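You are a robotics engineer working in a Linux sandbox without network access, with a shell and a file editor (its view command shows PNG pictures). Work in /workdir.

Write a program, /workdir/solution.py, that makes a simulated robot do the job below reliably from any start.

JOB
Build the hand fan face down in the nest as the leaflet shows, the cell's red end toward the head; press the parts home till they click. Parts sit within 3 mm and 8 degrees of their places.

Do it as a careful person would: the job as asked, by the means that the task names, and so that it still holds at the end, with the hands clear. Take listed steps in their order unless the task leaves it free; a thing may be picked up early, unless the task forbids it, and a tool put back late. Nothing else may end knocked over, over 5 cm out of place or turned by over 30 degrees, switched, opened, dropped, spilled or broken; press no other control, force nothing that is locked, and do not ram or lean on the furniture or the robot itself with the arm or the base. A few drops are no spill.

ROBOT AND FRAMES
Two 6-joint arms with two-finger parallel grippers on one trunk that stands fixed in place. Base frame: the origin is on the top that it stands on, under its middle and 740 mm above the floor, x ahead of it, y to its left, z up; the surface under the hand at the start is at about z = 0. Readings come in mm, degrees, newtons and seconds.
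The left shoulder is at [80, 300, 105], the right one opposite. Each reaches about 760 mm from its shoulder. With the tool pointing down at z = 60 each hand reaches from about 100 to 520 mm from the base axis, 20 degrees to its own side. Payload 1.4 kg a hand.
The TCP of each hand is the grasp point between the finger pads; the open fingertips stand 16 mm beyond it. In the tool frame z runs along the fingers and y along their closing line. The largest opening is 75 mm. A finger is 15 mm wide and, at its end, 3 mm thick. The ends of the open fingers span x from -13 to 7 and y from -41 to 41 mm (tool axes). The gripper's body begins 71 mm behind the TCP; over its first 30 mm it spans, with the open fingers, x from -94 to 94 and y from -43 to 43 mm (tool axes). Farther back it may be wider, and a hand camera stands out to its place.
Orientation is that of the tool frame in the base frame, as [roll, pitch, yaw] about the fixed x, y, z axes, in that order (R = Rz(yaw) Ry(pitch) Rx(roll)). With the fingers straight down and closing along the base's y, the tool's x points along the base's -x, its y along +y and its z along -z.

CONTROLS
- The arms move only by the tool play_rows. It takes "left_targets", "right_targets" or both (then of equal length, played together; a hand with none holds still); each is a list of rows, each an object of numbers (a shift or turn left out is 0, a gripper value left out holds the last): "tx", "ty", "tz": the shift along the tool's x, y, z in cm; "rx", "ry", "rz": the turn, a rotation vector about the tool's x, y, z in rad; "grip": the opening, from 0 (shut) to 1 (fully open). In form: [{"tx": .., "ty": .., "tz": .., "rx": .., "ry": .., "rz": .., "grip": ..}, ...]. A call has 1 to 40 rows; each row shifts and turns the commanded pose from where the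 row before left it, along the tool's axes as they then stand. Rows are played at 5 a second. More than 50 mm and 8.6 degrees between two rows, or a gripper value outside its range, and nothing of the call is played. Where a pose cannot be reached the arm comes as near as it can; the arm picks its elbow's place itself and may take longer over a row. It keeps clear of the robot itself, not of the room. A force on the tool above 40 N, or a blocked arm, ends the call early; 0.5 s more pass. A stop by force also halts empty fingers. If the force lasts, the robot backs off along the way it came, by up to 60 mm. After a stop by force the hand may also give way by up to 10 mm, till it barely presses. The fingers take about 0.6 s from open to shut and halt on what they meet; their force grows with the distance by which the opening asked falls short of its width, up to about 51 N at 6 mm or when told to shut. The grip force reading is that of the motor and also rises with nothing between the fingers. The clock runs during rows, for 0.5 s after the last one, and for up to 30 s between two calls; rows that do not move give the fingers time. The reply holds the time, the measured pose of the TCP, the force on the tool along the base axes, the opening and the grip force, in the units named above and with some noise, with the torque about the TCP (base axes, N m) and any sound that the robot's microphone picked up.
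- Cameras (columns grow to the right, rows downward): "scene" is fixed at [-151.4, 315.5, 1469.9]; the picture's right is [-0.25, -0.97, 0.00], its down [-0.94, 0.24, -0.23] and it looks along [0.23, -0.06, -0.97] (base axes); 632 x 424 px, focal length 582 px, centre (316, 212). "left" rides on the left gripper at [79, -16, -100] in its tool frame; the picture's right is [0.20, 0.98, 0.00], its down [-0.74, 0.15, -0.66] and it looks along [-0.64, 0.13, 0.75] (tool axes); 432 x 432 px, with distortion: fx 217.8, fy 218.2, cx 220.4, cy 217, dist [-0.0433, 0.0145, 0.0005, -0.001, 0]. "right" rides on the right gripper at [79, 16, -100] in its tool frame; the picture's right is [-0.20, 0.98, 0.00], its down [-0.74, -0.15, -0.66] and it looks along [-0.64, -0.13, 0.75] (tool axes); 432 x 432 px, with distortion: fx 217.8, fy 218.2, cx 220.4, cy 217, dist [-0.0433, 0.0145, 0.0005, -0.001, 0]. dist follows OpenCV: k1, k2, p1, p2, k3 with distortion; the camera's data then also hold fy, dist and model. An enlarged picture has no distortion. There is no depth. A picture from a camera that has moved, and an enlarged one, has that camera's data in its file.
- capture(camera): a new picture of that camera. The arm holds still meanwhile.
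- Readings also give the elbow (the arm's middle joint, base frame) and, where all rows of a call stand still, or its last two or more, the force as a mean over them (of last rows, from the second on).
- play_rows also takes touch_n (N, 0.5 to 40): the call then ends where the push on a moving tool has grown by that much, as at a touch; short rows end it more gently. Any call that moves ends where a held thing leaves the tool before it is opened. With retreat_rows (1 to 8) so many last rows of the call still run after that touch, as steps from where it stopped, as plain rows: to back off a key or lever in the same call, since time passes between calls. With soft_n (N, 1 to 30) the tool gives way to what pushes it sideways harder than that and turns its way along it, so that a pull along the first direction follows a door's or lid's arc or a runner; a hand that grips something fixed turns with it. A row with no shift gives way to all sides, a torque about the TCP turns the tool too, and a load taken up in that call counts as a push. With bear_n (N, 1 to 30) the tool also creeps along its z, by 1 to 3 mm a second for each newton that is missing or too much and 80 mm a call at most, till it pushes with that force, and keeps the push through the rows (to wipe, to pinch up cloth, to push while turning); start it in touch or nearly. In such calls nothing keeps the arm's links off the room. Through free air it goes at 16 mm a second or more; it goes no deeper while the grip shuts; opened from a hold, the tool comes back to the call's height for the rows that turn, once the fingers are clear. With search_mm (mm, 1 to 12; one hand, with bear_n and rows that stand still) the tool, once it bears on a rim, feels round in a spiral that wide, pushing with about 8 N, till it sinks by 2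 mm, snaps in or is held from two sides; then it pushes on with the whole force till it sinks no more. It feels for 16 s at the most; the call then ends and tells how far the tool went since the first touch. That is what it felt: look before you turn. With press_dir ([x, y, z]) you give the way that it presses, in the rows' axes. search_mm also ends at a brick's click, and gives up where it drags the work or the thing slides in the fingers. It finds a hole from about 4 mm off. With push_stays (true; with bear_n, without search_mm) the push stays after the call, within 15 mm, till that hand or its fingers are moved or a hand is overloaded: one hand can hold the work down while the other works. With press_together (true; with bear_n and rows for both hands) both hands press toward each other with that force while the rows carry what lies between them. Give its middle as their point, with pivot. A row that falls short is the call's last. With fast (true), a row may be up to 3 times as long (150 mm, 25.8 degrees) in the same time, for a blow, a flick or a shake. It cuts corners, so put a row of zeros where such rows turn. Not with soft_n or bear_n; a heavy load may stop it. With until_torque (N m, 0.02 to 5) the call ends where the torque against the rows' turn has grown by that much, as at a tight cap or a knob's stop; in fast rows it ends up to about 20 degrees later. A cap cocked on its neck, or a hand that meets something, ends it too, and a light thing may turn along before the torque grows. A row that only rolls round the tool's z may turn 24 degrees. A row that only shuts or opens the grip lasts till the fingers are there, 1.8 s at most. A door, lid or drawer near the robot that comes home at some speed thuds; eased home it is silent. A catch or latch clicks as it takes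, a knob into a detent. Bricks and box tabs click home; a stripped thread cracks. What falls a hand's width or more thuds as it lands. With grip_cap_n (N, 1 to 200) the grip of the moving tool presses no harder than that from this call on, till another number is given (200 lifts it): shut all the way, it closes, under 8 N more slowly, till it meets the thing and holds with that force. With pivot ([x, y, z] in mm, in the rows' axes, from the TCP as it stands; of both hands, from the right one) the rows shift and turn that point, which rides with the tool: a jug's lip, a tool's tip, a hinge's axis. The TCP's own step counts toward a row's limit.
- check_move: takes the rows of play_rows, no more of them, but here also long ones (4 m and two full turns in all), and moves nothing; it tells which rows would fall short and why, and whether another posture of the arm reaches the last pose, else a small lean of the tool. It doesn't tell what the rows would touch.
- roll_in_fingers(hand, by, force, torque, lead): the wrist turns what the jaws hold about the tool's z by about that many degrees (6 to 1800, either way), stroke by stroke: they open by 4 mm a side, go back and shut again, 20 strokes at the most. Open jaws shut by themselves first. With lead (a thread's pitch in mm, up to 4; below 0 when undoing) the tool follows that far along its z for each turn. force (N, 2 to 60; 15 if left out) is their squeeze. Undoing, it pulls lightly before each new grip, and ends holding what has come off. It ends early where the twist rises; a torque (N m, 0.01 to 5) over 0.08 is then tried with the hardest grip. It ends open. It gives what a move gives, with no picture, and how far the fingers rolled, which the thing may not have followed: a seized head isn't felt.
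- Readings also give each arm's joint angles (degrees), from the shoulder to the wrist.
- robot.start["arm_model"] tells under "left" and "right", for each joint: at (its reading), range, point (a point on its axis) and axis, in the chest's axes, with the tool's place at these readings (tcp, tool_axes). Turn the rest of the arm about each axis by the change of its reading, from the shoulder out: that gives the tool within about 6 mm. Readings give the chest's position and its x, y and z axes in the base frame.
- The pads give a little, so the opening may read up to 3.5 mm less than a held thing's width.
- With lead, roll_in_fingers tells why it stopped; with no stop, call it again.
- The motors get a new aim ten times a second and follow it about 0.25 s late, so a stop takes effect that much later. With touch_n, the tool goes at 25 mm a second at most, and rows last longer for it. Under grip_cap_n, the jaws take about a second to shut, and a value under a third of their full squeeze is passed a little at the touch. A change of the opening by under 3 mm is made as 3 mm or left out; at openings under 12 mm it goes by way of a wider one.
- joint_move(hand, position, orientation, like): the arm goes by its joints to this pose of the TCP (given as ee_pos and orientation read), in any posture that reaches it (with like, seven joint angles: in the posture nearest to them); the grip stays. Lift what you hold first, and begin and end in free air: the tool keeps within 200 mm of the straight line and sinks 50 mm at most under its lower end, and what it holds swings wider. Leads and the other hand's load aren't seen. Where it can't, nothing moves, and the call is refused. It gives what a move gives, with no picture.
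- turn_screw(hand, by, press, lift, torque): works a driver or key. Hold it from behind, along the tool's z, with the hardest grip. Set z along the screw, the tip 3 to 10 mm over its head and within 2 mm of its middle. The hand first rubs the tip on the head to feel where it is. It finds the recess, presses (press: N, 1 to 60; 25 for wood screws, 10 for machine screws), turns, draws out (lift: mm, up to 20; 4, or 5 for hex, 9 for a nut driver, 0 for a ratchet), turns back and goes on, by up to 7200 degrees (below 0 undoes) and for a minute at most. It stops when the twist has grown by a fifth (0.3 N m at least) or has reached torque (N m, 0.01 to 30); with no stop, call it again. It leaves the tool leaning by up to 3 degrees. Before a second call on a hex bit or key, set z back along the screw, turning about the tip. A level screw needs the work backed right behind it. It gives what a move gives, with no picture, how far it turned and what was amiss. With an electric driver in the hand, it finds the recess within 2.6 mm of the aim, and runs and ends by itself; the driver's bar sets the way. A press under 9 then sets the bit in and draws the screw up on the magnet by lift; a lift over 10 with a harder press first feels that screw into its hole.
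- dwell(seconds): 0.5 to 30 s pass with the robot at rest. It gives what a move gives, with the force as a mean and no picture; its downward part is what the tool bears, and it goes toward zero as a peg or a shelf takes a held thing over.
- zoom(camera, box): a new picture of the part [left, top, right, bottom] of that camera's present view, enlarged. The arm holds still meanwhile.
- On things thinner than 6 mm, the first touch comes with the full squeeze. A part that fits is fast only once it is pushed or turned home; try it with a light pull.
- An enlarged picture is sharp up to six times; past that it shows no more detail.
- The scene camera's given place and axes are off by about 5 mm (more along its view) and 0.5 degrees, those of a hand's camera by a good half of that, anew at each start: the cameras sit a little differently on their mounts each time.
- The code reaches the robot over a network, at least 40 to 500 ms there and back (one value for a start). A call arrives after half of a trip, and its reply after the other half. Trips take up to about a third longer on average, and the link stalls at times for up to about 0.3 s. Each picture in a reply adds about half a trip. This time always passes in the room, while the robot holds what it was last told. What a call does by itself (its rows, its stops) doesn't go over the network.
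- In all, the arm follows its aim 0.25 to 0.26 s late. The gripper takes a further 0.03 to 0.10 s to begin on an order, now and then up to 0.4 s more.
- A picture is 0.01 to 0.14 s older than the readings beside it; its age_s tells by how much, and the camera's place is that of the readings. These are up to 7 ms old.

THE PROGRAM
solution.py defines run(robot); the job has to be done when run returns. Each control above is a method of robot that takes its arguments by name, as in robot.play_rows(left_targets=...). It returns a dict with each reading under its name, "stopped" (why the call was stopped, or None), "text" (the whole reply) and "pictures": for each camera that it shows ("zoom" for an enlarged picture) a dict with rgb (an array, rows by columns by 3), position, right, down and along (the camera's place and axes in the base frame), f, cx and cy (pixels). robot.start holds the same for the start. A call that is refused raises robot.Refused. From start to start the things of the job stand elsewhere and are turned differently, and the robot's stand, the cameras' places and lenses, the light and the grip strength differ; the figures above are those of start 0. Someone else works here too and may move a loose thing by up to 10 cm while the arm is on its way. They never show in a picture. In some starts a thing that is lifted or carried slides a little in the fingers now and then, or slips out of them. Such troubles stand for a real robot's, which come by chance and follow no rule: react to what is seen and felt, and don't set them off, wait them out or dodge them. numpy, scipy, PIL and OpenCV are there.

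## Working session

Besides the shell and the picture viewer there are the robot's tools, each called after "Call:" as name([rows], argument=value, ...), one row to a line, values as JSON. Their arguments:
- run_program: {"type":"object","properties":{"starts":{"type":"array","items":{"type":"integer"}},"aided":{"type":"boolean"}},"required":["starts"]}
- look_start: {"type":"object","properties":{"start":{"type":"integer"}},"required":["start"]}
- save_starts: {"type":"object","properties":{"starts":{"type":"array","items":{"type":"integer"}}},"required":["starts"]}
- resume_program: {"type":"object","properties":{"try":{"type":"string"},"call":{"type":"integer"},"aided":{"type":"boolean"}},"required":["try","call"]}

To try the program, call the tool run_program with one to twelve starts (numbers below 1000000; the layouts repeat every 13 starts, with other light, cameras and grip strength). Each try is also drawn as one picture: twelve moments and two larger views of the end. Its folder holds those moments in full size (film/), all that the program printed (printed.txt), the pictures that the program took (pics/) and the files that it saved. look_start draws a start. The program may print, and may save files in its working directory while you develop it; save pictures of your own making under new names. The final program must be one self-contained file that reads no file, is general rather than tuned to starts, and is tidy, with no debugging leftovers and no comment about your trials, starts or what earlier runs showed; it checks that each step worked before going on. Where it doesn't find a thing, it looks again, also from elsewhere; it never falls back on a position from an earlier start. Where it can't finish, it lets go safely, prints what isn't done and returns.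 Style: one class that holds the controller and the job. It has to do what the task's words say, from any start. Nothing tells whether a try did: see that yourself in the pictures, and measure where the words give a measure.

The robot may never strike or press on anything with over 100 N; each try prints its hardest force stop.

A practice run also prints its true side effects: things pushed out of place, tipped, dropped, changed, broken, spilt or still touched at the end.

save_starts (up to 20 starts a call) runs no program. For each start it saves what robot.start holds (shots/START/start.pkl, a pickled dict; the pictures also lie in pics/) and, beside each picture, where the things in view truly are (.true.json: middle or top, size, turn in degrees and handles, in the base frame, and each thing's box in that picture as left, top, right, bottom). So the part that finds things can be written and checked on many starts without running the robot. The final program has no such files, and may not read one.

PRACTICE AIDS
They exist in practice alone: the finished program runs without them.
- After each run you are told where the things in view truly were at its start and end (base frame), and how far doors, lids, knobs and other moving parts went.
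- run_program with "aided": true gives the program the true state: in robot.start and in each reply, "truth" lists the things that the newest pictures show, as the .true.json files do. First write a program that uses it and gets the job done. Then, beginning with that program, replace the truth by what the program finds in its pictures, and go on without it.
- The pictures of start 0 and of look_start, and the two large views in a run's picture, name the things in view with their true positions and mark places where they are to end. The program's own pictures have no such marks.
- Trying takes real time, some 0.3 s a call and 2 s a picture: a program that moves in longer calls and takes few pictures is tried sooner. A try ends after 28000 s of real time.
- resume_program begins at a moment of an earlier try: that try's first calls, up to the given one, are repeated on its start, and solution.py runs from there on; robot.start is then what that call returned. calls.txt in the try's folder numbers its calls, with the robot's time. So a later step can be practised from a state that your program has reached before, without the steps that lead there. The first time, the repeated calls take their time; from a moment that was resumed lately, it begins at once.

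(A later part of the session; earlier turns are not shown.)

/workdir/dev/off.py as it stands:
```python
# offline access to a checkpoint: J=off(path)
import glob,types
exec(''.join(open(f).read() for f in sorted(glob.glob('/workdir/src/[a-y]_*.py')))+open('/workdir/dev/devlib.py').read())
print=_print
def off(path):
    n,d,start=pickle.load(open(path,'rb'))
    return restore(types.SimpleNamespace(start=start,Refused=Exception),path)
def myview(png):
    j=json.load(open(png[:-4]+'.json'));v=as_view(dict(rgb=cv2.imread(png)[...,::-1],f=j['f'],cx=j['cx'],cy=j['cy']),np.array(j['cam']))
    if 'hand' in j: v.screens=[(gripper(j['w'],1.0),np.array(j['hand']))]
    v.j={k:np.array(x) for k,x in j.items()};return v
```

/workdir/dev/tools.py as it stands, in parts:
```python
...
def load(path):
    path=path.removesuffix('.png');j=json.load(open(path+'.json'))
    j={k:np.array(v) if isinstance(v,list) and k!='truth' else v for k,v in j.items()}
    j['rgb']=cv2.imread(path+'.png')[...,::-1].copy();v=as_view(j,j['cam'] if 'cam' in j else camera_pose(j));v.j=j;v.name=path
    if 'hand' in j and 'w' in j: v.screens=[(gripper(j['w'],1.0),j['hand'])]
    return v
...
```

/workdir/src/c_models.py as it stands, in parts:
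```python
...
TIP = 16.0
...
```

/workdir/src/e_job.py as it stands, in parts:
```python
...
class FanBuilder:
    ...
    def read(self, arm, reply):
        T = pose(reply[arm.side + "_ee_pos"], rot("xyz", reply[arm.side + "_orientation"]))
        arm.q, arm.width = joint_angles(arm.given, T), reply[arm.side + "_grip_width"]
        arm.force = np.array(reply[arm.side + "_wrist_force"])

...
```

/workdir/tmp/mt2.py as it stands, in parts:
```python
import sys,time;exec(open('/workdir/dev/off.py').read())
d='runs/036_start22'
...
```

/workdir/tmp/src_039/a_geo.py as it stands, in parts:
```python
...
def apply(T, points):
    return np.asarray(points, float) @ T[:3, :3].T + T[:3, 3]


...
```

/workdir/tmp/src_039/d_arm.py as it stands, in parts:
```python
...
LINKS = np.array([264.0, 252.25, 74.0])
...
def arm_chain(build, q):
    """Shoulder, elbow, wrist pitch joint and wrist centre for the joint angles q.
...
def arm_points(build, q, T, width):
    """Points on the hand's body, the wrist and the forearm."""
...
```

```bash
cd /workdir; cat > tmp/t.py <<'E'
exec(open('/workdir/dev/off.py').read())
J=off('runs/039_start25/cp_0233_trouble.pk')
R=next(a for a in J.arms if a.side=='right');L=next(a for a in J.arms if a.side=='left');L.build=L.given
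D=pickle.load(open('runs/045_start25/checks.pk','rb'))
import collections
print(collections.Counter(re.sub(r'[-\d.]+','',t[:90]) for *_,t in D).most_common(8))
rows=[]
for q,T,lq,t in D:
    bad='row 3: the arm would meet' in t
    if not bad and 'every row' not in t: continue
    pts=arm_points(R.given,q,T,20);tip=apply(T,[[0,13,TIP],[0,-13,TIP]]);allp=np.vstack([pts,tip])
    foot=np.linalg.norm((np.abs(allp-[*L.base,0])-[8.5,84,46.5]).clip(0),axis=1)-26
    s,e=arm_chain(L.given,lq)[:2];sh=((allp-s)@(e-s)/LINKS[0]**2).clip(0,1);up=np.linalg.norm(allp-s-sh[:,None]*(e-s),axis=1)-47
    rows.append((bad,foot.min(),up.min(),np.linalg.norm(allp[:,:2],axis=1).min(),lq[1]>5))
r=np.array(rows);print(len(r),r[:,0].mean())
for name,k,others in (('foot',1,(r[:,2]>55)&(r[:,3]>130)),('upper',2,(r[:,1]>15)&(r[:,3]>130)),('mast',3,(r[:,1]>15)&(r[:,2]>55))):
    print(name)
    for lo in (range(-5,70,5) if k<3 else range(55,135,5)):
        m=others&(r[:,k]>=lo)&(r[:,k]<lo+5)
        if m.sum(): print('  ',lo,m.sum(),r[m,0].mean().round(2))
E
python3 tmp/t.py
```

```text
[('every row is in reach', 1022), ("right hand would fall short: row  (row : the arm would meet the robot's body; short by ", 72), ("right hand would fall short: row ,  (row : the arm would meet the robot's body; short b", 3), ('right hand would fall short: row  (row : the arm would meet the other arm; short by ', 2), ('right hand would fall short: row  (row : the arm would meet the other arm; short by  ', 1)]
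1097 0.06836827711941659
foot
   -5 1 1.0
   0 1 0.0
   10 1 0.0
   30 3 0.0
   35 1 0.0
   40 2 0.0
   45 1 0.0
   50 4 0.0
   55 8 0.0
   60 3 0.0
upper
   0 1 0.0
   5 1 0.0
   10 1 0.0
   15 2 0.0
   20 1 0.0
   25 1 0.0
   30 3 0.0
   35 1 0.0
   40 7 0.0
   45 5 0.0
   50 3 0.0
   55 3 0.0
   60 9 0.0
   65 2 0.0
mast
   55 86 0.08
   60 64 0.03
   65 59 0.05
   70 73 0.03
   75 64 0.0
   80 50 0.06
   85 64 0.02
   90 65 0.02
   95 61 0.02
   100 45 0.02
   105 55 0.0
   110 43 0.0
   115 36 0.0
   120 43 0.0
   125 3 0.0
   130 4 0.0
```

```bash
cd /workdir && ls && wc -l src/*
```

```text
__pycache__
dev
mk
pics
runs
shots
solution.py
src
start0
tmp
   148 src/a_geo.py
   296 src/b_vis.py
   215 src/c_models.py
   175 src/d_arm.py
   467 src/e_job.py
   210 src/f_find.py
   113 src/g_plan.py
   349 src/h_move.py
     4 src/z_run.py
  1977 total
```

```bash
cd /workdir && cat src/a_geo* src/c_models* src/d_arm*
```

```text
"""Builds the hand fan in its nest, part by part as the leaflet shows.

Lengths are in mm and angles in degrees. Every part has an edge model in its own frame (origin under its
middle, +y toward the fan's head). Laying these models on the camera pictures gives the parts' poses, the
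errors of the arms' readings and the pose of whatever is in the fingers.
"""
from types import SimpleNamespace

import cv2
import numpy as np
from scipy import ndimage
from scipy.optimize import least_squares
from scipy.spatial import cKDTree
from scipy.spatial.transform import Rotation

# ---------------------------------------------------------------- poses


def pose(p=(0, 0, 0), R=None):
    T = np.eye(4)
    T[:3, 3] = p
    if R is not None:
        T[:3, :3] = R
    return T


def rot(axes, degrees):
    return Rotation.from_euler(axes, degrees, degrees=True).as_matrix()


def spin(axis, degrees):
    return pose(R=rot(axis, degrees))


def inv(T):
    return pose(-T[:3, :3].T @ T[:3, 3], T[:3, :3].T)


def apply(T, points):
    return np.asarray(points, float) @ T[:3, :3].T + T[:3, 3]


def rotvec(R):
    return Rotation.from_matrix(R[:3, :3]).as_rotvec()


def turn(vector):
    return cv2.Rodrigues(np.asarray(vector, float))[0]


def unit(v):
    return v / (np.linalg.norm(v, axis=-1, keepdims=True) + 1e-12)


def heading(T):
    return np.degrees(np.arctan2(T[1, 0] - T[0, 1], T[0, 0] + T[1, 1]))


def upright(T):
    return T[2, 2] > 0.7


def wrap(angle, period=360):
    return (angle + period / 2) % period - period / 2


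def offset(A, B):
    """Shift (mm) and turn (radians) that bring pose A to pose B, in base axes."""
    return np.r_[B[:3, 3] - A[:3, 3], rotvec(B[:3, :3] @ A[:3, :3].T)]


def nudged(T, step):
    return pose(T[:3, 3] + step[:3], turn(step[3:]) @ T[:3, :3])


def raised(T, height):
    return pose([0, 0, height]) @ T


# ---------------------------------------------------------------- meshes


def loft(rings, closed=False):
    """Mesh through a row of equally long point rings, joined up or capped at both ends."""
    rings = np.asarray(rings, float)
    n, m = rings.shape[:2]
    faces = []
    for i in range(n if closed else n - 1):
        for j in range(m):
            a, b, c, d = i * m + j, i * m + (j + 1) % m, (i + 1) % n * m + (j + 1) % m, (i + 1) % n * m + j
            faces += [(a, b, c), (a, c, d)]
    if not closed:
        for j in range(1, m - 1):
            faces += [(0, j + 1, j), ((n - 1) * m, (n - 1) * m + j, (n - 1) * m + j + 1)]
    V, F = rings.reshape(-1, 3), np.array(faces)
    return V, F if np.linalg.det(V[F]).sum() > 0 else F[:, ::-1]


def lathe(profile, first=0, last=360, sides=48):
    """An (r, z) outline turned about z."""
    r, z = np.array(profile, float).T
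    whole = last - first == 360
    angles = np.radians(np.linspace(first, last, sides + 1)[:sides + 1 - whole])
    return loft([np.c_[r * np.cos(a), r * np.sin(a), z] for a in angles], whole)


def turned(profile):
    """A full round body with this (r, z) side."""
    a = np.arange(32) * np.pi / 16
    return loft([np.c_[r * np.cos(a), r * np.sin(a), np.full(32, z)] for r, z in profile])


def tube(inner, outer, low, high, **kw):
    return lathe([(inner, low), (outer, low), (outer, high), (inner, high)], **kw)


def disc(radius, low, high, at=(0, 0), sides=32):
    a = np.arange(sides) * 2 * np.pi / sides
    return prism(np.c_[at[0] + radius * np.cos(a), at[1] + radius * np.sin(a)], low, high)


def prism(outline, low, high, axes=(0, 1, 2)):
    """An outline drawn out along the third of the given axes."""
    return loft([np.c_[outline, np.full(len(outline), h)][:, np.argsort(axes)] for h in (low, high)])


def box(x0, x1, y0, y1, z0, z1):
    return prism([(x0, y0), (x1, y0), (x1, y1), (x0, y1)], z0, z1)


def wire(path):
    """A hair-thin mesh along a level path."""
    path = np.array(path, float)
    side = np.cross(unit(np.gradient(path, axis=0)), [0, 0, 1])
    a = np.arange(4)[:, None] * np.pi / 2
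    return loft([p + 0.1 * (np.cos(a) * s + np.sin(a) * [0, 0, 1]) for p, s in zip(path, side)])


def moved(mesh, T):
    return apply(T, mesh[0]), mesh[1]


def repeated(meshes, times):
    return [moved(mesh, spin("z", 360 * k / times)) for mesh in meshes for k in range(times)]


def mirrored(mesh):
    return [mesh, (mesh[0] * [-1, 1, 1], mesh[1][:, ::-1])]


# ---------------------------------------------------------------- models


def nest():
    plate = loft([[(-49.35 + e, -164.4 + e, z), (49.35 - e, -164.4 + e, z), (49.35 - e, 44.15 - e, z),
                   (-49.35 + e, 44.15 - e, z)] for e, z in ((0, 8.9), (0, 9.3), (0.7, 10))])
    cheek = prism([(17.5, 22.9), (23.9, 22.9), (23.9, 30.7), (19.5, 33.1), (17.5, 30.4)], -118, -104.2, (0, 2, 1))
    return solid([plate, lathe([(30, 10), (37, 10), (37, 16.9), (31.8, 16.9), (30, 14.85)]),
                  box(-23.9, 23.9, -118, -104.2, 10, 22.9), *mirrored(cheek), box(-7.8, 7.8, -158, -148.3, 10, 32.15),
                  *[disc(4.2, 10, 12, (x, y), 12) for x in (-41.15, 41.15) for y in (-156.2, 35.7)]],
                 [box(-49.3, 49.3, -164.3, 44.1, 0, 8.9)])


PEDESTALS = (-50, 0, 50)


def pallet():
    return solid([box(-75, 75, -28, 28, 0, 5)], [box(x - 6, x + 6, -6, 6, 5, 14) for x in PEDESTALS])


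def mast():
    pole = moved(disc(23, 0, 700), pose([0, 0, 90]) @ spin("y", -17))
    return solid([disc(53, 0, 68), disc(37, 68, 102), pole])


def housing():
    foot = [(27.55, 4.9), (25.4, 4.9), (25.4, 0), (28.3, 0), (29.5, 1.25)]
    rim = [(29.5, 26), (28.25, 26), (27.55, 24.7), (27.55, 22.1), (24.45, 22.1), (24.45, 20.3), (27.55, 20.3)]
    post = prism([(10.4, 6.25), (11.8, 6.25), (11.8, 11.95), (10.4, 10.65)], 7, 11.8, (0, 2, 1))
    return solid([lathe(foot + rim, -50.2, 230.2, 40), lathe(foot + [(29.5, 12.8), (27.55, 12.8)], 230.2, 309.8, 10),
                  disc(18.05, 0, 6.25, sides=40), *repeated(mirrored(post), 4)])


def tile():
    return solid([box(-10.05, 10.05, -10.05, 10.05, 0.15, 3.85)])


def heat_sink():
    fins = [m for y, x in ((4, 8.6), (6, 7.4), (8, 5.2)) for m in mirrored(box(x, 10, y - 0.4, y + 0.4, 8.95, 9))]
    cup = lathe([(7.86, 3), (8.66, 3), (9.65, 8.95), (9.65, 9), (8.66, 9), (7.86, 7.95)], sides=32)
    return solid([box(-10, 10, -10, 10, 0, 2.95), cup, *repeated(fins, 4)], [tube(8, 9.55, 2.95, 8.9, sides=16)])


def motor():
    return solid([turned([(7, 0), (7.6, 0.6), (7.6, 2.45)]), disc(7.6, 2.45, 13.25), disc(0.9, 13.25, 21, sides=20)])


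def rotor():
    blade = loft([[(r * np.cos(a), r * np.sin(a), 1.9 + 11.1 * s + e)
                   for r, e in ((8.3, -0.27), (12.5, -0.27), (19.25, -0.27), (19.25, 0.27), (12.5, 0.27), (8.3, 0.27))
                   for a in [np.radians(68.75 * s + 0.2 * (r - 19.25))]] for s in np.linspace(0, 1, 7)])
    return solid([turned([(8.97, 0.85), (8.97, 14.4), (8.22, 16.6)]), *repeated([blade], 5)])


def frame():
    pairs = [box(15.27, 17.05, -130.45, -21.5, 4.8, 13), box(9.82, 14.87, -113.25, -59.15, 2, 9.84),
             *[box(9.82, 14.87, y - 0.92, y + 0.92, 9.84, 11.87) for y in (-76.85, -93.8)],
             *[box(13.93, 15.27, y - 3.9, y + 3.9, 9.84, 15.3) for y in (-58.15, -102.4)]]
    return solid([lathe([(23, 9), (27, 9), (27, 14.2), (26.35, 17), (23, 17)], -76.1, 256.1, 44),
                  tube(23, 27, 9, 12, first=256.1, last=283.9, sides=4), *[m for pair in pairs for m in mirrored(pair)],
                  box(-13.5, 13.5, -52.6, -27.15, 2, 8.6), box(-9, 9, -28.8, -27.6, 8.6, 11.55),
                  *[box(-3, 3, y - 0.3, y + 0.3, 4.8, 15.1) for y in (-53.35, -120.15)],
                  box(-15.27, 15.27, -121.6, -120.4, 2, 13), box(-10.2, 10.2, -124.57, -121.9, 9.1, 12.8),
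                  box(-10.2, 10.2, -130.45, -127.5, 9.1, 12.8)],
                 [box(-15.27, 15.27, -130.35, -25, 1, 2), box(-10.1, 10.1, -130.35, -121.9, 2, 9.1)])


def board():
    return solid([box(-13, 13, -11, 11, 0, 1.05), box(-5.8, 5.8, -5.8, 5.8, 1.05, 9.2),
                  box(-12.15, -7.65, -3.95, 3.95, 1.05, 4.45), box(7.65, 12.5, -4.25, 4.25, 1.05, 3.9),
                  box(-5, 3, 7.2, 10.15, 1.05, 2.5)])


def cell():
    halves = [(8.4, -32.45), (9.2, -31.65), (9.2, 21.3)], [(9.2, 21.3), (9.2, 31.65), (8.4, 32.45)]
    return solid([moved(turned(profile), pose([0, 0, 9.2]) @ spin("x", -90)) for profile in halves])


def clamp():
    return solid([box(-12.5, 12.5, -7.1, 7.1, 10.4, 11.4), *mirrored(box(9.9, 12.5, -7.1, 7.1, 0, 10.4))])


def wire_loop():
    bow = [(12.8 * np.cos(a), 11.9 * np.sin(a) - 1.4, 2) for a in np.linspace(np.pi, 2 * np.pi, 13)]
    shape = solid([wire([(-12.8, 16, 2), *bow, (12.8, 16, 2)]), *mirrored(wire([(8.7, 15.1, 2), (11.4, 15.1, 2)]))])
    shape.gleam = 1.1
    return shape


def shell():
    drum = lathe([(28.05, 0), (29.5, 0), (29.5, 31), (28.1, 31), (27.4, 30.15), (27.4, 24.3), (24.35, 24.3),
                  (24.35, 22.4), (28.05, 22.4)])
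    steps = [box(-x, x, -124.5, -27.8, *z) for x, z in ((16.9, (0, 8)), (15.37, (8, 9.7)), (13.45, (9.7, 11.65)))]
    return solid([drum, *steps, box(-10.45, 10.45, -130.5, -124.5, 0, 11.65),
                  *mirrored(box(29.5, 30.65, -1.8, 1.8, -14.2, 13.15))])


def grille():
    return solid([tube(24.87, 27, 1.4, 4.2), turned([(7, 3.7), (7, 12), (6.05, 13)])])


def trim_ring():
    return solid([lathe([(24.33, 0.2), (26, 0.2), (26, 3.6), (29.5, 3.6), (29.5, 9.75), (28.4, 11), (26.3, 11),
                         (24.33, 8.3)])])


TIP = 16.0
DOWN = pose(R=np.diag([-1.0, 1.0, -1.0]))
# Cross-sections of a finger: distance from its tip, back edge (tool x), inner and outer face (from the opening).
FINGER = np.array([(0, -6.3, 0, 2.5), (1, -7.2, 0, 3.05), (27, -28, 0.3, 7.6), (50, -49, 3, 17), (76, -94, 3, 27)])


def fingers(width, margin=0.0, sections=FINGER):
    m, w = margin, width / 2
    V, F = loft([[(x - m, w + a - m, z), (6.5 + m, w + a - m, z), (6.5 + m, w + b + m, z), (x - m, w + b + m, z)]
                 for d, x, a, b in sections for z in [TIP - d + m * (d == 0)]])
    return [(V, F), (V * [1, -1, 1], F[:, ::-1])]


def gripper(width, margin):
    return solid(fingers(width, margin) + [box(-94, 12, -70, 70, -95, -56), box(-80, 5, -45, 45, -200, -95)])


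# ---------------------------------------------------------------- the parts, in the leaflet's order


def holds(tip, width, headings=(0,), leans=(0,), slack=9, squeeze=200, rest=np.eye(4)):
    """Grasps with the middle of the fingertips at a point of the part as it rests; at heading 0 they close along y."""
    return [SimpleNamespace(pose=inv(rest) @ pose(tip) @ spin("z", a) @ DOWN @ spin("y", lean) @ pose([0, 0, -TIP]),
                            width=width, opening=min(width + slack, 74), lean=abs(lean), squeeze=squeeze)
            for a in headings for lean in leans]


def leaning(grasp, lean):
    """The grasp with the hand leaning further about its closing line, and a little higher for it."""
    T = pose([0, 0, 3.5 * abs(np.sin(np.radians(lean)))]) @ grasp.pose @ pose([0, 0, TIP]) @ spin("y", lean)
    return SimpleNamespace(**{**vars(grasp), "pose": T @ pose([0, 0, -TIP]), "lean": abs(lean)})


def narrowed(grasp):
    """The grasp for a tight spot."""
    return SimpleNamespace(**{**vars(grasp), "opening": grasp.width + 4})


def new_part(name, shape, period=360, catch=0, **more):
    """A thing that looks the same after each period of turn about its z.

    host, seat: the nest or the earlier part that takes it, and its place there. twist: how far it may sit turned.
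    entries: heights above the seat at which it meets its guides, each with the shift toward the head that clears it.
    catch: height at which it waits to be clicked home. slant: share of that push which goes toward the head, so that
    a push beyond the saddle does not tip the work.
    short: height at which the fingers have to let go. release: height under which they may.
    grasps: holds to fit it with. handles: more holds to move it with. presses: where fingertips push it home.
    rests: how it can lie. raisers, shifters: holds to stand it up from its side, and to move it as it lies.
    tint: a colour test and points that pass it. near, fell: where it was lost, and the pose that it fell from."""
    low, high = shape.V.min(0), shape.V.max(0)
    usual = dict(catch=catch, release=max(catch, 1.5) + 1, short=0, slant=0, twist=7, handles=[], rests=[np.eye(4)], tint=None,
                 near=None, fell=None)
    return SimpleNamespace(name=name, shape=shape, period=period, turns=[spin("z", a) for a in range(0, 360, period)],
                           middle=(low + high) / 2, radius=np.linalg.norm(shape.V - (low + high) / 2, axis=1).max(),
                           **{**usual, **more})


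def new_parts():
    along, across, any_way = (0, 180), (90, 270), range(0, 360, 30)
    square, round_ = 90, 15
    side, slants = pose([0, 0, 7.6]) @ spin("x", 90), (0, 15, -15, 28, -28, 35, -35)
    return [
        new_part("front housing", housing(), host="nest", seat=(0, 0, 8.8), entries={7.7: 0}, twist=1.2,
                 grasps=holds((0, 0, 12), 59, (60, 75, 90, 105, 120, 240, 255, 270, 285, 300), (0, 15, -15), 14),
                 handles=holds((0, 0, 5), 59, (0, 30, 150, 180, 210, 330), slack=14),
                 presses=[holds((0, 0, 26), 55.5, (70, 90, 110, 250, 270, 290))]),
        new_part("cooler tile", tile(), square, host="front housing", seat=(0, 0, 6.25), entries={5.7: 0}, short=4.2,
                 release=7.3, tint=(pale, *grid([-3, 3], [-3, 3], [3.85])),
                 grasps=holds((0, 0, 1.3), 20), presses=[holds((0, 0, 4), 0)]),
        new_part("heat sink", heat_sink(), square, host="front housing", seat=(0, 0, 10.25), entries={2: 0}, catch=0.7,
                 grasps=holds((0, 0, 3.5), 20), presses=[holds((0, 0, 9), 15, (0, 30, 60))]),
        new_part("motor", motor(), round_, host="heat sink", seat=(0, 0, 3), entries={6: 0}, catch=2,
                 grasps=holds((0, 0, 7.5), 15), presses=[holds((0, 0, 13), 6)], rests=[np.eye(4), side],
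                 raisers=holds((0, -6, 5.6), 15, [90], [-31], rest=side)
                 + holds((0, -6, 5.6), 15, [270], [31], rest=side),
                 shifters=[hold for y in (-6, -10, -3) for hold in holds((0, y, 5.6), 15, across, slants, rest=side)]
                 + holds((0, -10.5, 4.5), 21, along, slants, squeeze=20, rest=side)),
        new_part("rotor", rotor(), 72, host="motor", seat=(0, 0, 14), entries={6.3: 0}, catch=2,
                 grasps=holds((0, 0, 13.3), 18, (0, 18, 36, 54)), presses=[holds((0, 0, 16.6), 0, (0, 36))]),
        new_part("frame", frame(), host="nest", seat=(0, 0, 23), entries={10: 0, 4.5: 0}, catch=1,
                 grasps=holds((0, -55, 6), 34, across, (0, 15, -15)),
                 handles=holds((0, -85, 6), 34, across) + holds((0, -30, 6), 34, across),
                 presses=[holds((0, 0, 17), 47, (60, 90, 120, 240, 270, 300))]),
        new_part("driver board", board(), host="frame", seat=(0, -40.8, 8.6), entries={6.5: 0, 3: -0.8}, catch=1.1,
                 release=2.2,
                 tint=(red, *grid([-10.3], [-2, 0, 2], [4.45])), presses=[holds((0, 0, 9.2), 0, any_way)],
                 grasps=holds((0, 0, 5.3), 11.6, across, slack=7) + holds((0, 0, 4), 11.6, along, slack=7)),
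        new_part("cell", cell(), host="frame", seat=(0, -86.7, 2), entries={13: 0.6, 10.3: -0.5}, catch=5,
                 tint=(red, *grid([-4, 0, 4], [26.5], [18])),
                 grasps=holds((0, 0, 7), 18, across), presses=[holds((0, 0, 18.4), 0, any_way)],
                 handles=holds((0, -22, 4), 18, across) + holds((0, 21, 4), 18, across) + holds((0, 0, 5), 65, along)),
        new_part("cell clamp", clamp(), 180, host="frame", seat=(0, -85.3, 9.84), entries={3: 0.9}, catch=1,
                 grasps=holds((0, 0, 5), 25, [90]), handles=holds((0, 0, 6), 14.2),
                 presses=[holds((0, 0, 11.4), 0, any_way)]),
        new_part("wire loop", wire_loop(), host="frame", seat=(0, -141.2, 8.5), entries={4: 0}, catch=2.2, slant=0.4,
                 grasps=holds((0, -1, -0.5), 28.6, across, (0, 15, -15)) + holds((0, -1, 0.3), 28.6, across),
                 presses=[holds((0, 6, 3.5), 23, across)]),
        new_part("back shell", shell(), host="frame", seat=(0, 0, 13), entries={14.5: 0, 5: 0}, catch=2.4,
                 rests=[pose([0, 0, 14.7]) @ spin("x", 6.3)],
                 grasps=holds((0, -66, 2), 33.8, [90], (0, -15), squeeze=12)
                 + holds((0, -48, 2), 33.8, [270], (0, 15, -15), squeeze=12),
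                 handles=holds((0, -85, 2), 33.8, across, squeeze=12),
                 presses=[holds((0, 0, 31), 55.5, any_way), holds((0, -85, 11.65), 15, any_way)]),
        new_part("grille", grille(), round_, host="back shell", seat=(0, 0, 24.3), entries={7: 0},
                 grasps=holds((0, 0, 6.5), 14), presses=[holds((0, 0, 13), 0)]),
        new_part("trim ring", trim_ring(), round_, host="back shell", seat=(0, 0, 27.4), entries={4: 0}, catch=1.5,
                 grasps=holds((0, 0, 5), 59, slack=14, squeeze=20), presses=[holds((0, 0, 11), 52)])]


# ---------------------------------------------------------------- the arms

SHOULDER = (20.0, 105.0)
LINKS = np.array([264.0, 252.25, 74.0])
ELBOW_SET = 13.76
WRIST_TO_TCP = np.array([44.0, 0.0, 166.3])
LIMITS = np.array([(-148, 148), (-88, 118), (22, 175), (-88, 88), (-88, 88), (-118, 118)], float)
FRICTION = np.array([0.21, 0.55, 0.5, 0.31, 0.41, 0.37])
BACKLASH = np.array([0.15, 0, 0, 0.05, 0.05, 0])
STIFFNESS = np.array([80, 80, 80, 10, 10, 10]) * 1000 * (np.pi / 180) ** 2


def arm_chain(build, q):
    """Shoulder, elbow, wrist pitch joint and wrist centre for the joint angles q.

    The build tells where the arm stands and how the tool sits on its flange."""
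    pitch = np.radians([q[1], q[1] + q[2] - ELBOW_SET, q[1] + q[2] + q[3]])
    out = np.cumsum([SHOULDER[0], *LINKS * np.sin(pitch)])
    up = np.cumsum([SHOULDER[1], *LINKS * np.cos(pitch)])
    return apply(build.stand, np.array([out * np.cos(np.radians(q[0])), out * np.sin(np.radians(q[0])), up]).T)


def tool_pose(build, q):
    a = np.radians(q)
    R = build.stand[:3, :3] @ turn([0, 0, a[0]]) @ turn([0, a[1:4].sum(), 0]) @ turn([a[4], 0, 0]) @ turn([0, 0, a[5]])
    return pose(arm_chain(build, q)[-1] + R @ WRIST_TO_TCP, R) @ build.flange


def joint_angles(build, T):
    """Joint angles for a tool pose; out of reach they touch or leave LIMITS."""
    T = inv(build.stand) @ T @ inv(build.flange)
    x, y, z = T[:3, 3] - T[:3, :3] @ WRIST_TO_TCP
    swing = np.arctan2(y, x)
    M = turn([0, 0, -swing]) @ T[:3, :3]
    pitch = np.arctan2(M[0, 2], M[2, 2]) % (2 * np.pi)
    out, up = np.hypot(x, y) - SHOULDER[0] - LINKS[2] * np.sin(pitch), z - SHOULDER[1] - LINKS[2] * np.cos(pitch)
    a, b = LINKS[:2]
    bend = np.arccos(min(max((out ** 2 + up ** 2 - a ** 2 - b ** 2) / (2 * a * b), -1), 1))
    bend = max(bend, np.radians(LIMITS[2, 0] - ELBOW_SET))
    shoulder = np.arctan2(out, up) - np.arctan2(b * np.sin(bend), a + b * np.cos(bend))
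    elbow = bend + np.radians(ELBOW_SET)
    return np.degrees([swing, shoulder, elbow, pitch - shoulder - elbow, -np.arcsin(min(max(M[1, 2], -1), 1)),
                       np.arctan2(M[1, 0], M[1, 1])])


def jacobian(build, q, point):
    """How a point that rides with the tool moves for a degree of each joint."""
    local = apply(inv(tool_pose(build, q)), point)
    return np.array([apply(tool_pose(build, q + d), local) - point for d in np.eye(6) / 100]).T * 100


def room_in_joints(q):
    return min((q - LIMITS[:, 0]).min(), (LIMITS[:, 1] - q).min())


def straight(A, B, step, turn_step=6.0):
    """Poses from A (left out) to B along a straight line."""
    d = offset(A, B)
    n = int(max(np.linalg.norm(d[:3]) / step, np.degrees(np.linalg.norm(d[3:])) / turn_step)) + 1
    return [nudged(A, d * k / n) for k in range(1, n + 1)]


def grid(xs, ys, zs):
    return np.stack(np.meshgrid(xs, ys, zs), -1).reshape(-1, 3)


def finger_points():
    """Points on one finger, with its inner face at y = 0."""
    points = []
    for d in (0, 1.5, 3, 5, 7, 9, 12, 15, 19, 23, 28, 34, 41, 50, 58, 67, 76):
        back, inner, outer = (np.interp(d, FINGER[:, 0], FINGER[:, k]) for k in (1, 2, 3))
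        back = min(back, -6.3 - 0.94 * d)
        points.append(grid(np.linspace(back, 6.5, 9 + (d > 8) * 5), np.linspace(inner, outer, 3), [TIP - d]))
    return np.vstack(points)


FINGER_POINTS = finger_points()
BALL = unit(np.array([p for p in grid(*[(-1, -0.4, 0.4, 1)] * 3) if np.abs(p).max() == 1]))
HAND_POINTS = np.vstack([grid([20, 40, 58, 79, 100], [-36, -12, 12, 36], [-84, -125]),
                         *[BALL * 38 + [-44, 0, z] for z in (-125, -166)]])
BODY_POINTS = grid(np.linspace(-94, 8, 8), np.linspace(-1, 1, 9), [-60, -95])


def arm_points(build, q, T, width):
    """Points on the hand's body, the wrist and the forearm."""
    _, elbow, pitch_joint, wrist = arm_chain(build, q)
    outward = np.cross(pitch_joint - wrist, [np.sin(np.radians(q[0])), -np.cos(np.radians(q[0])), 0]) / LINKS[2]
    balls = [wrist + 45 * outward, pitch_joint, *[pitch_joint + (elbow - pitch_joint) * s for s in (0.25, 0.5)]]
    body = BODY_POINTS * [1, max(45, width / 2 + 28), 1]
    return np.vstack([apply(T, HAND_POINTS), apply(T, body), *[BALL * 42 + p for p in balls]])


def room_from_arm(arm, q, points):
    """How far points are from the limit that the robot keeps round an arm's foot and upper arm."""
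    foot = np.linalg.norm((np.abs(points - [*arm.base, 0]) - [8.5, 84, 46.5]).clip(0), axis=1) - 26
    shoulder, elbow = arm_chain(arm.build, q)[:2]
    share = ((points - shoulder) @ (elbow - shoulder) / LINKS[0] ** 2).clip(0, 1)
    return np.minimum(foot, np.linalg.norm(points - shoulder - share[:, None] * (elbow - shoulder), axis=1) - 47)


def room_from_self(arm, q, T, width):
    """How far the hand and its camera are from that limit of their own arm."""
    finger = FINGER_POINTS[::4] + [0, width / 2, 0]
    body = grid([-94, -64, -35, -6], [-44, 0, 44], [-60, -95])
    points = apply(T, np.vstack([finger, finger * [1, -1, 1], body, [77.5, -16 * arm.outward, -115]]))
    room = room_from_arm(arm, q, points)
    return min(room[:-1].min(), room[-1] - 17)


# ---------------------------------------------------------------- the bench as a map of heights

MAP_CORNER, MAP_SIZE = np.array([-300, -850]), (1000, 1700)
MAT_CELL = 4
TALL = 400.0


def cells(points):
    """Map rows and columns of points."""
    index = np.clip(np.rint(points[..., :2] - MAP_CORNER).astype(int), 0, np.array(MAP_SIZE) - 1)
    return index[..., 0], index[..., 1]


def round_kernel(radius):
    return cv2.getStructuringElement(cv2.MORPH_ELLIPSE, (2 * radius + 1,) * 2)


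def paint_heights(heights, shape, T):
    corners = apply(T, shape.V)[shape.F[shape.normal @ T[2, :3] > 0.02]]
    layer = np.full_like(heights, -1)
    tops = corners[..., 2].max(1)
    pixels = np.rint((corners[..., :2] - MAP_CORNER)[..., ::-1] * 8).astype(np.int32)
    for k in np.argsort(tops):
        cv2.fillConvexPoly(layer, pixels[k], float(tops[k]), cv2.LINE_8, 3)
    np.maximum(heights, layer, out=heights)


def headroom(heights, points):
    return (points[:, 2] - heights[cells(points)]).min()


def landed(view, part, T, heights):
    """The pose T moved along the line of sight till the part lies on what is under it."""
    below = cv2.erode(heights.clip(0), round_kernel(1))
    poses = [at_height(view, part, T, T[2, 3] + lift) for lift in np.arange(-8, 8.1, 0.25)]
    return min(poses, key=lambda P: abs(headroom(below, apply(P, part.shape.V))))


def widened(heights):
    """The map as it is and with everything on it widened, by margin."""
    maps = {0: heights, 1: cv2.dilate(heights, round_kernel(1)), 3: cv2.dilate(heights, round_kernel(3))}
    for narrow, wide in ((3, 6), (6, 12), (12, 21)):
        maps[wide] = cv2.dilate(maps[narrow], round_kernel(3), iterations=(wide - narrow) // 3)
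    return maps


def mat_points():
    x, y = np.meshgrid(*[np.arange(0, n, MAT_CELL) + c for n, c in zip(MAP_SIZE, MAP_CORNER)], indexing="ij")
    return np.stack([x, y, 0 * x], -1)


def behind_mat(mat, paper, least):
    """Heights beyond the last green seen in each lane: there the cartons stand, and the leaflet that leans back."""
    patches, _ = ndimage.label(ndimage.binary_opening(mat, np.ones((2, 3))))
    mat = (np.bincount(patches.ravel())[patches] > 400) & (patches > 0)
    rows = np.arange(len(mat))[:, None]
    bulky = ndimage.grey_opening(~mat & (rows * MAT_CELL > least - MAP_CORNER[0]), 110 // MAT_CELL)
    last = ((mat & ~np.logical_or.accumulate(bulky)) * rows).max(0)
    last = ndimage.grey_opening(ndimage.grey_closing(last, 80 // MAT_CELL), 130 // MAT_CELL)
    strip = np.take_along_axis(paper, np.minimum(last + np.arange(1, 6)[:, None], len(mat) - 1), 0).sum(0) > 0
    leaflet = ndimage.binary_erosion(ndimage.binary_opening(ndimage.binary_closing(strip, np.ones(5)), np.ones(60)),
                                     np.ones(9))
    depth = np.arange(MAP_SIZE[0])[:, None] - np.maximum(last * MAT_CELL, least - MAP_CORNER[0]).repeat(MAT_CELL)
    return np.where(depth > 0, np.where(leaflet.repeat(MAT_CELL), np.minimum(15 + 2.8 * depth, TALL), TALL), -1)
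```

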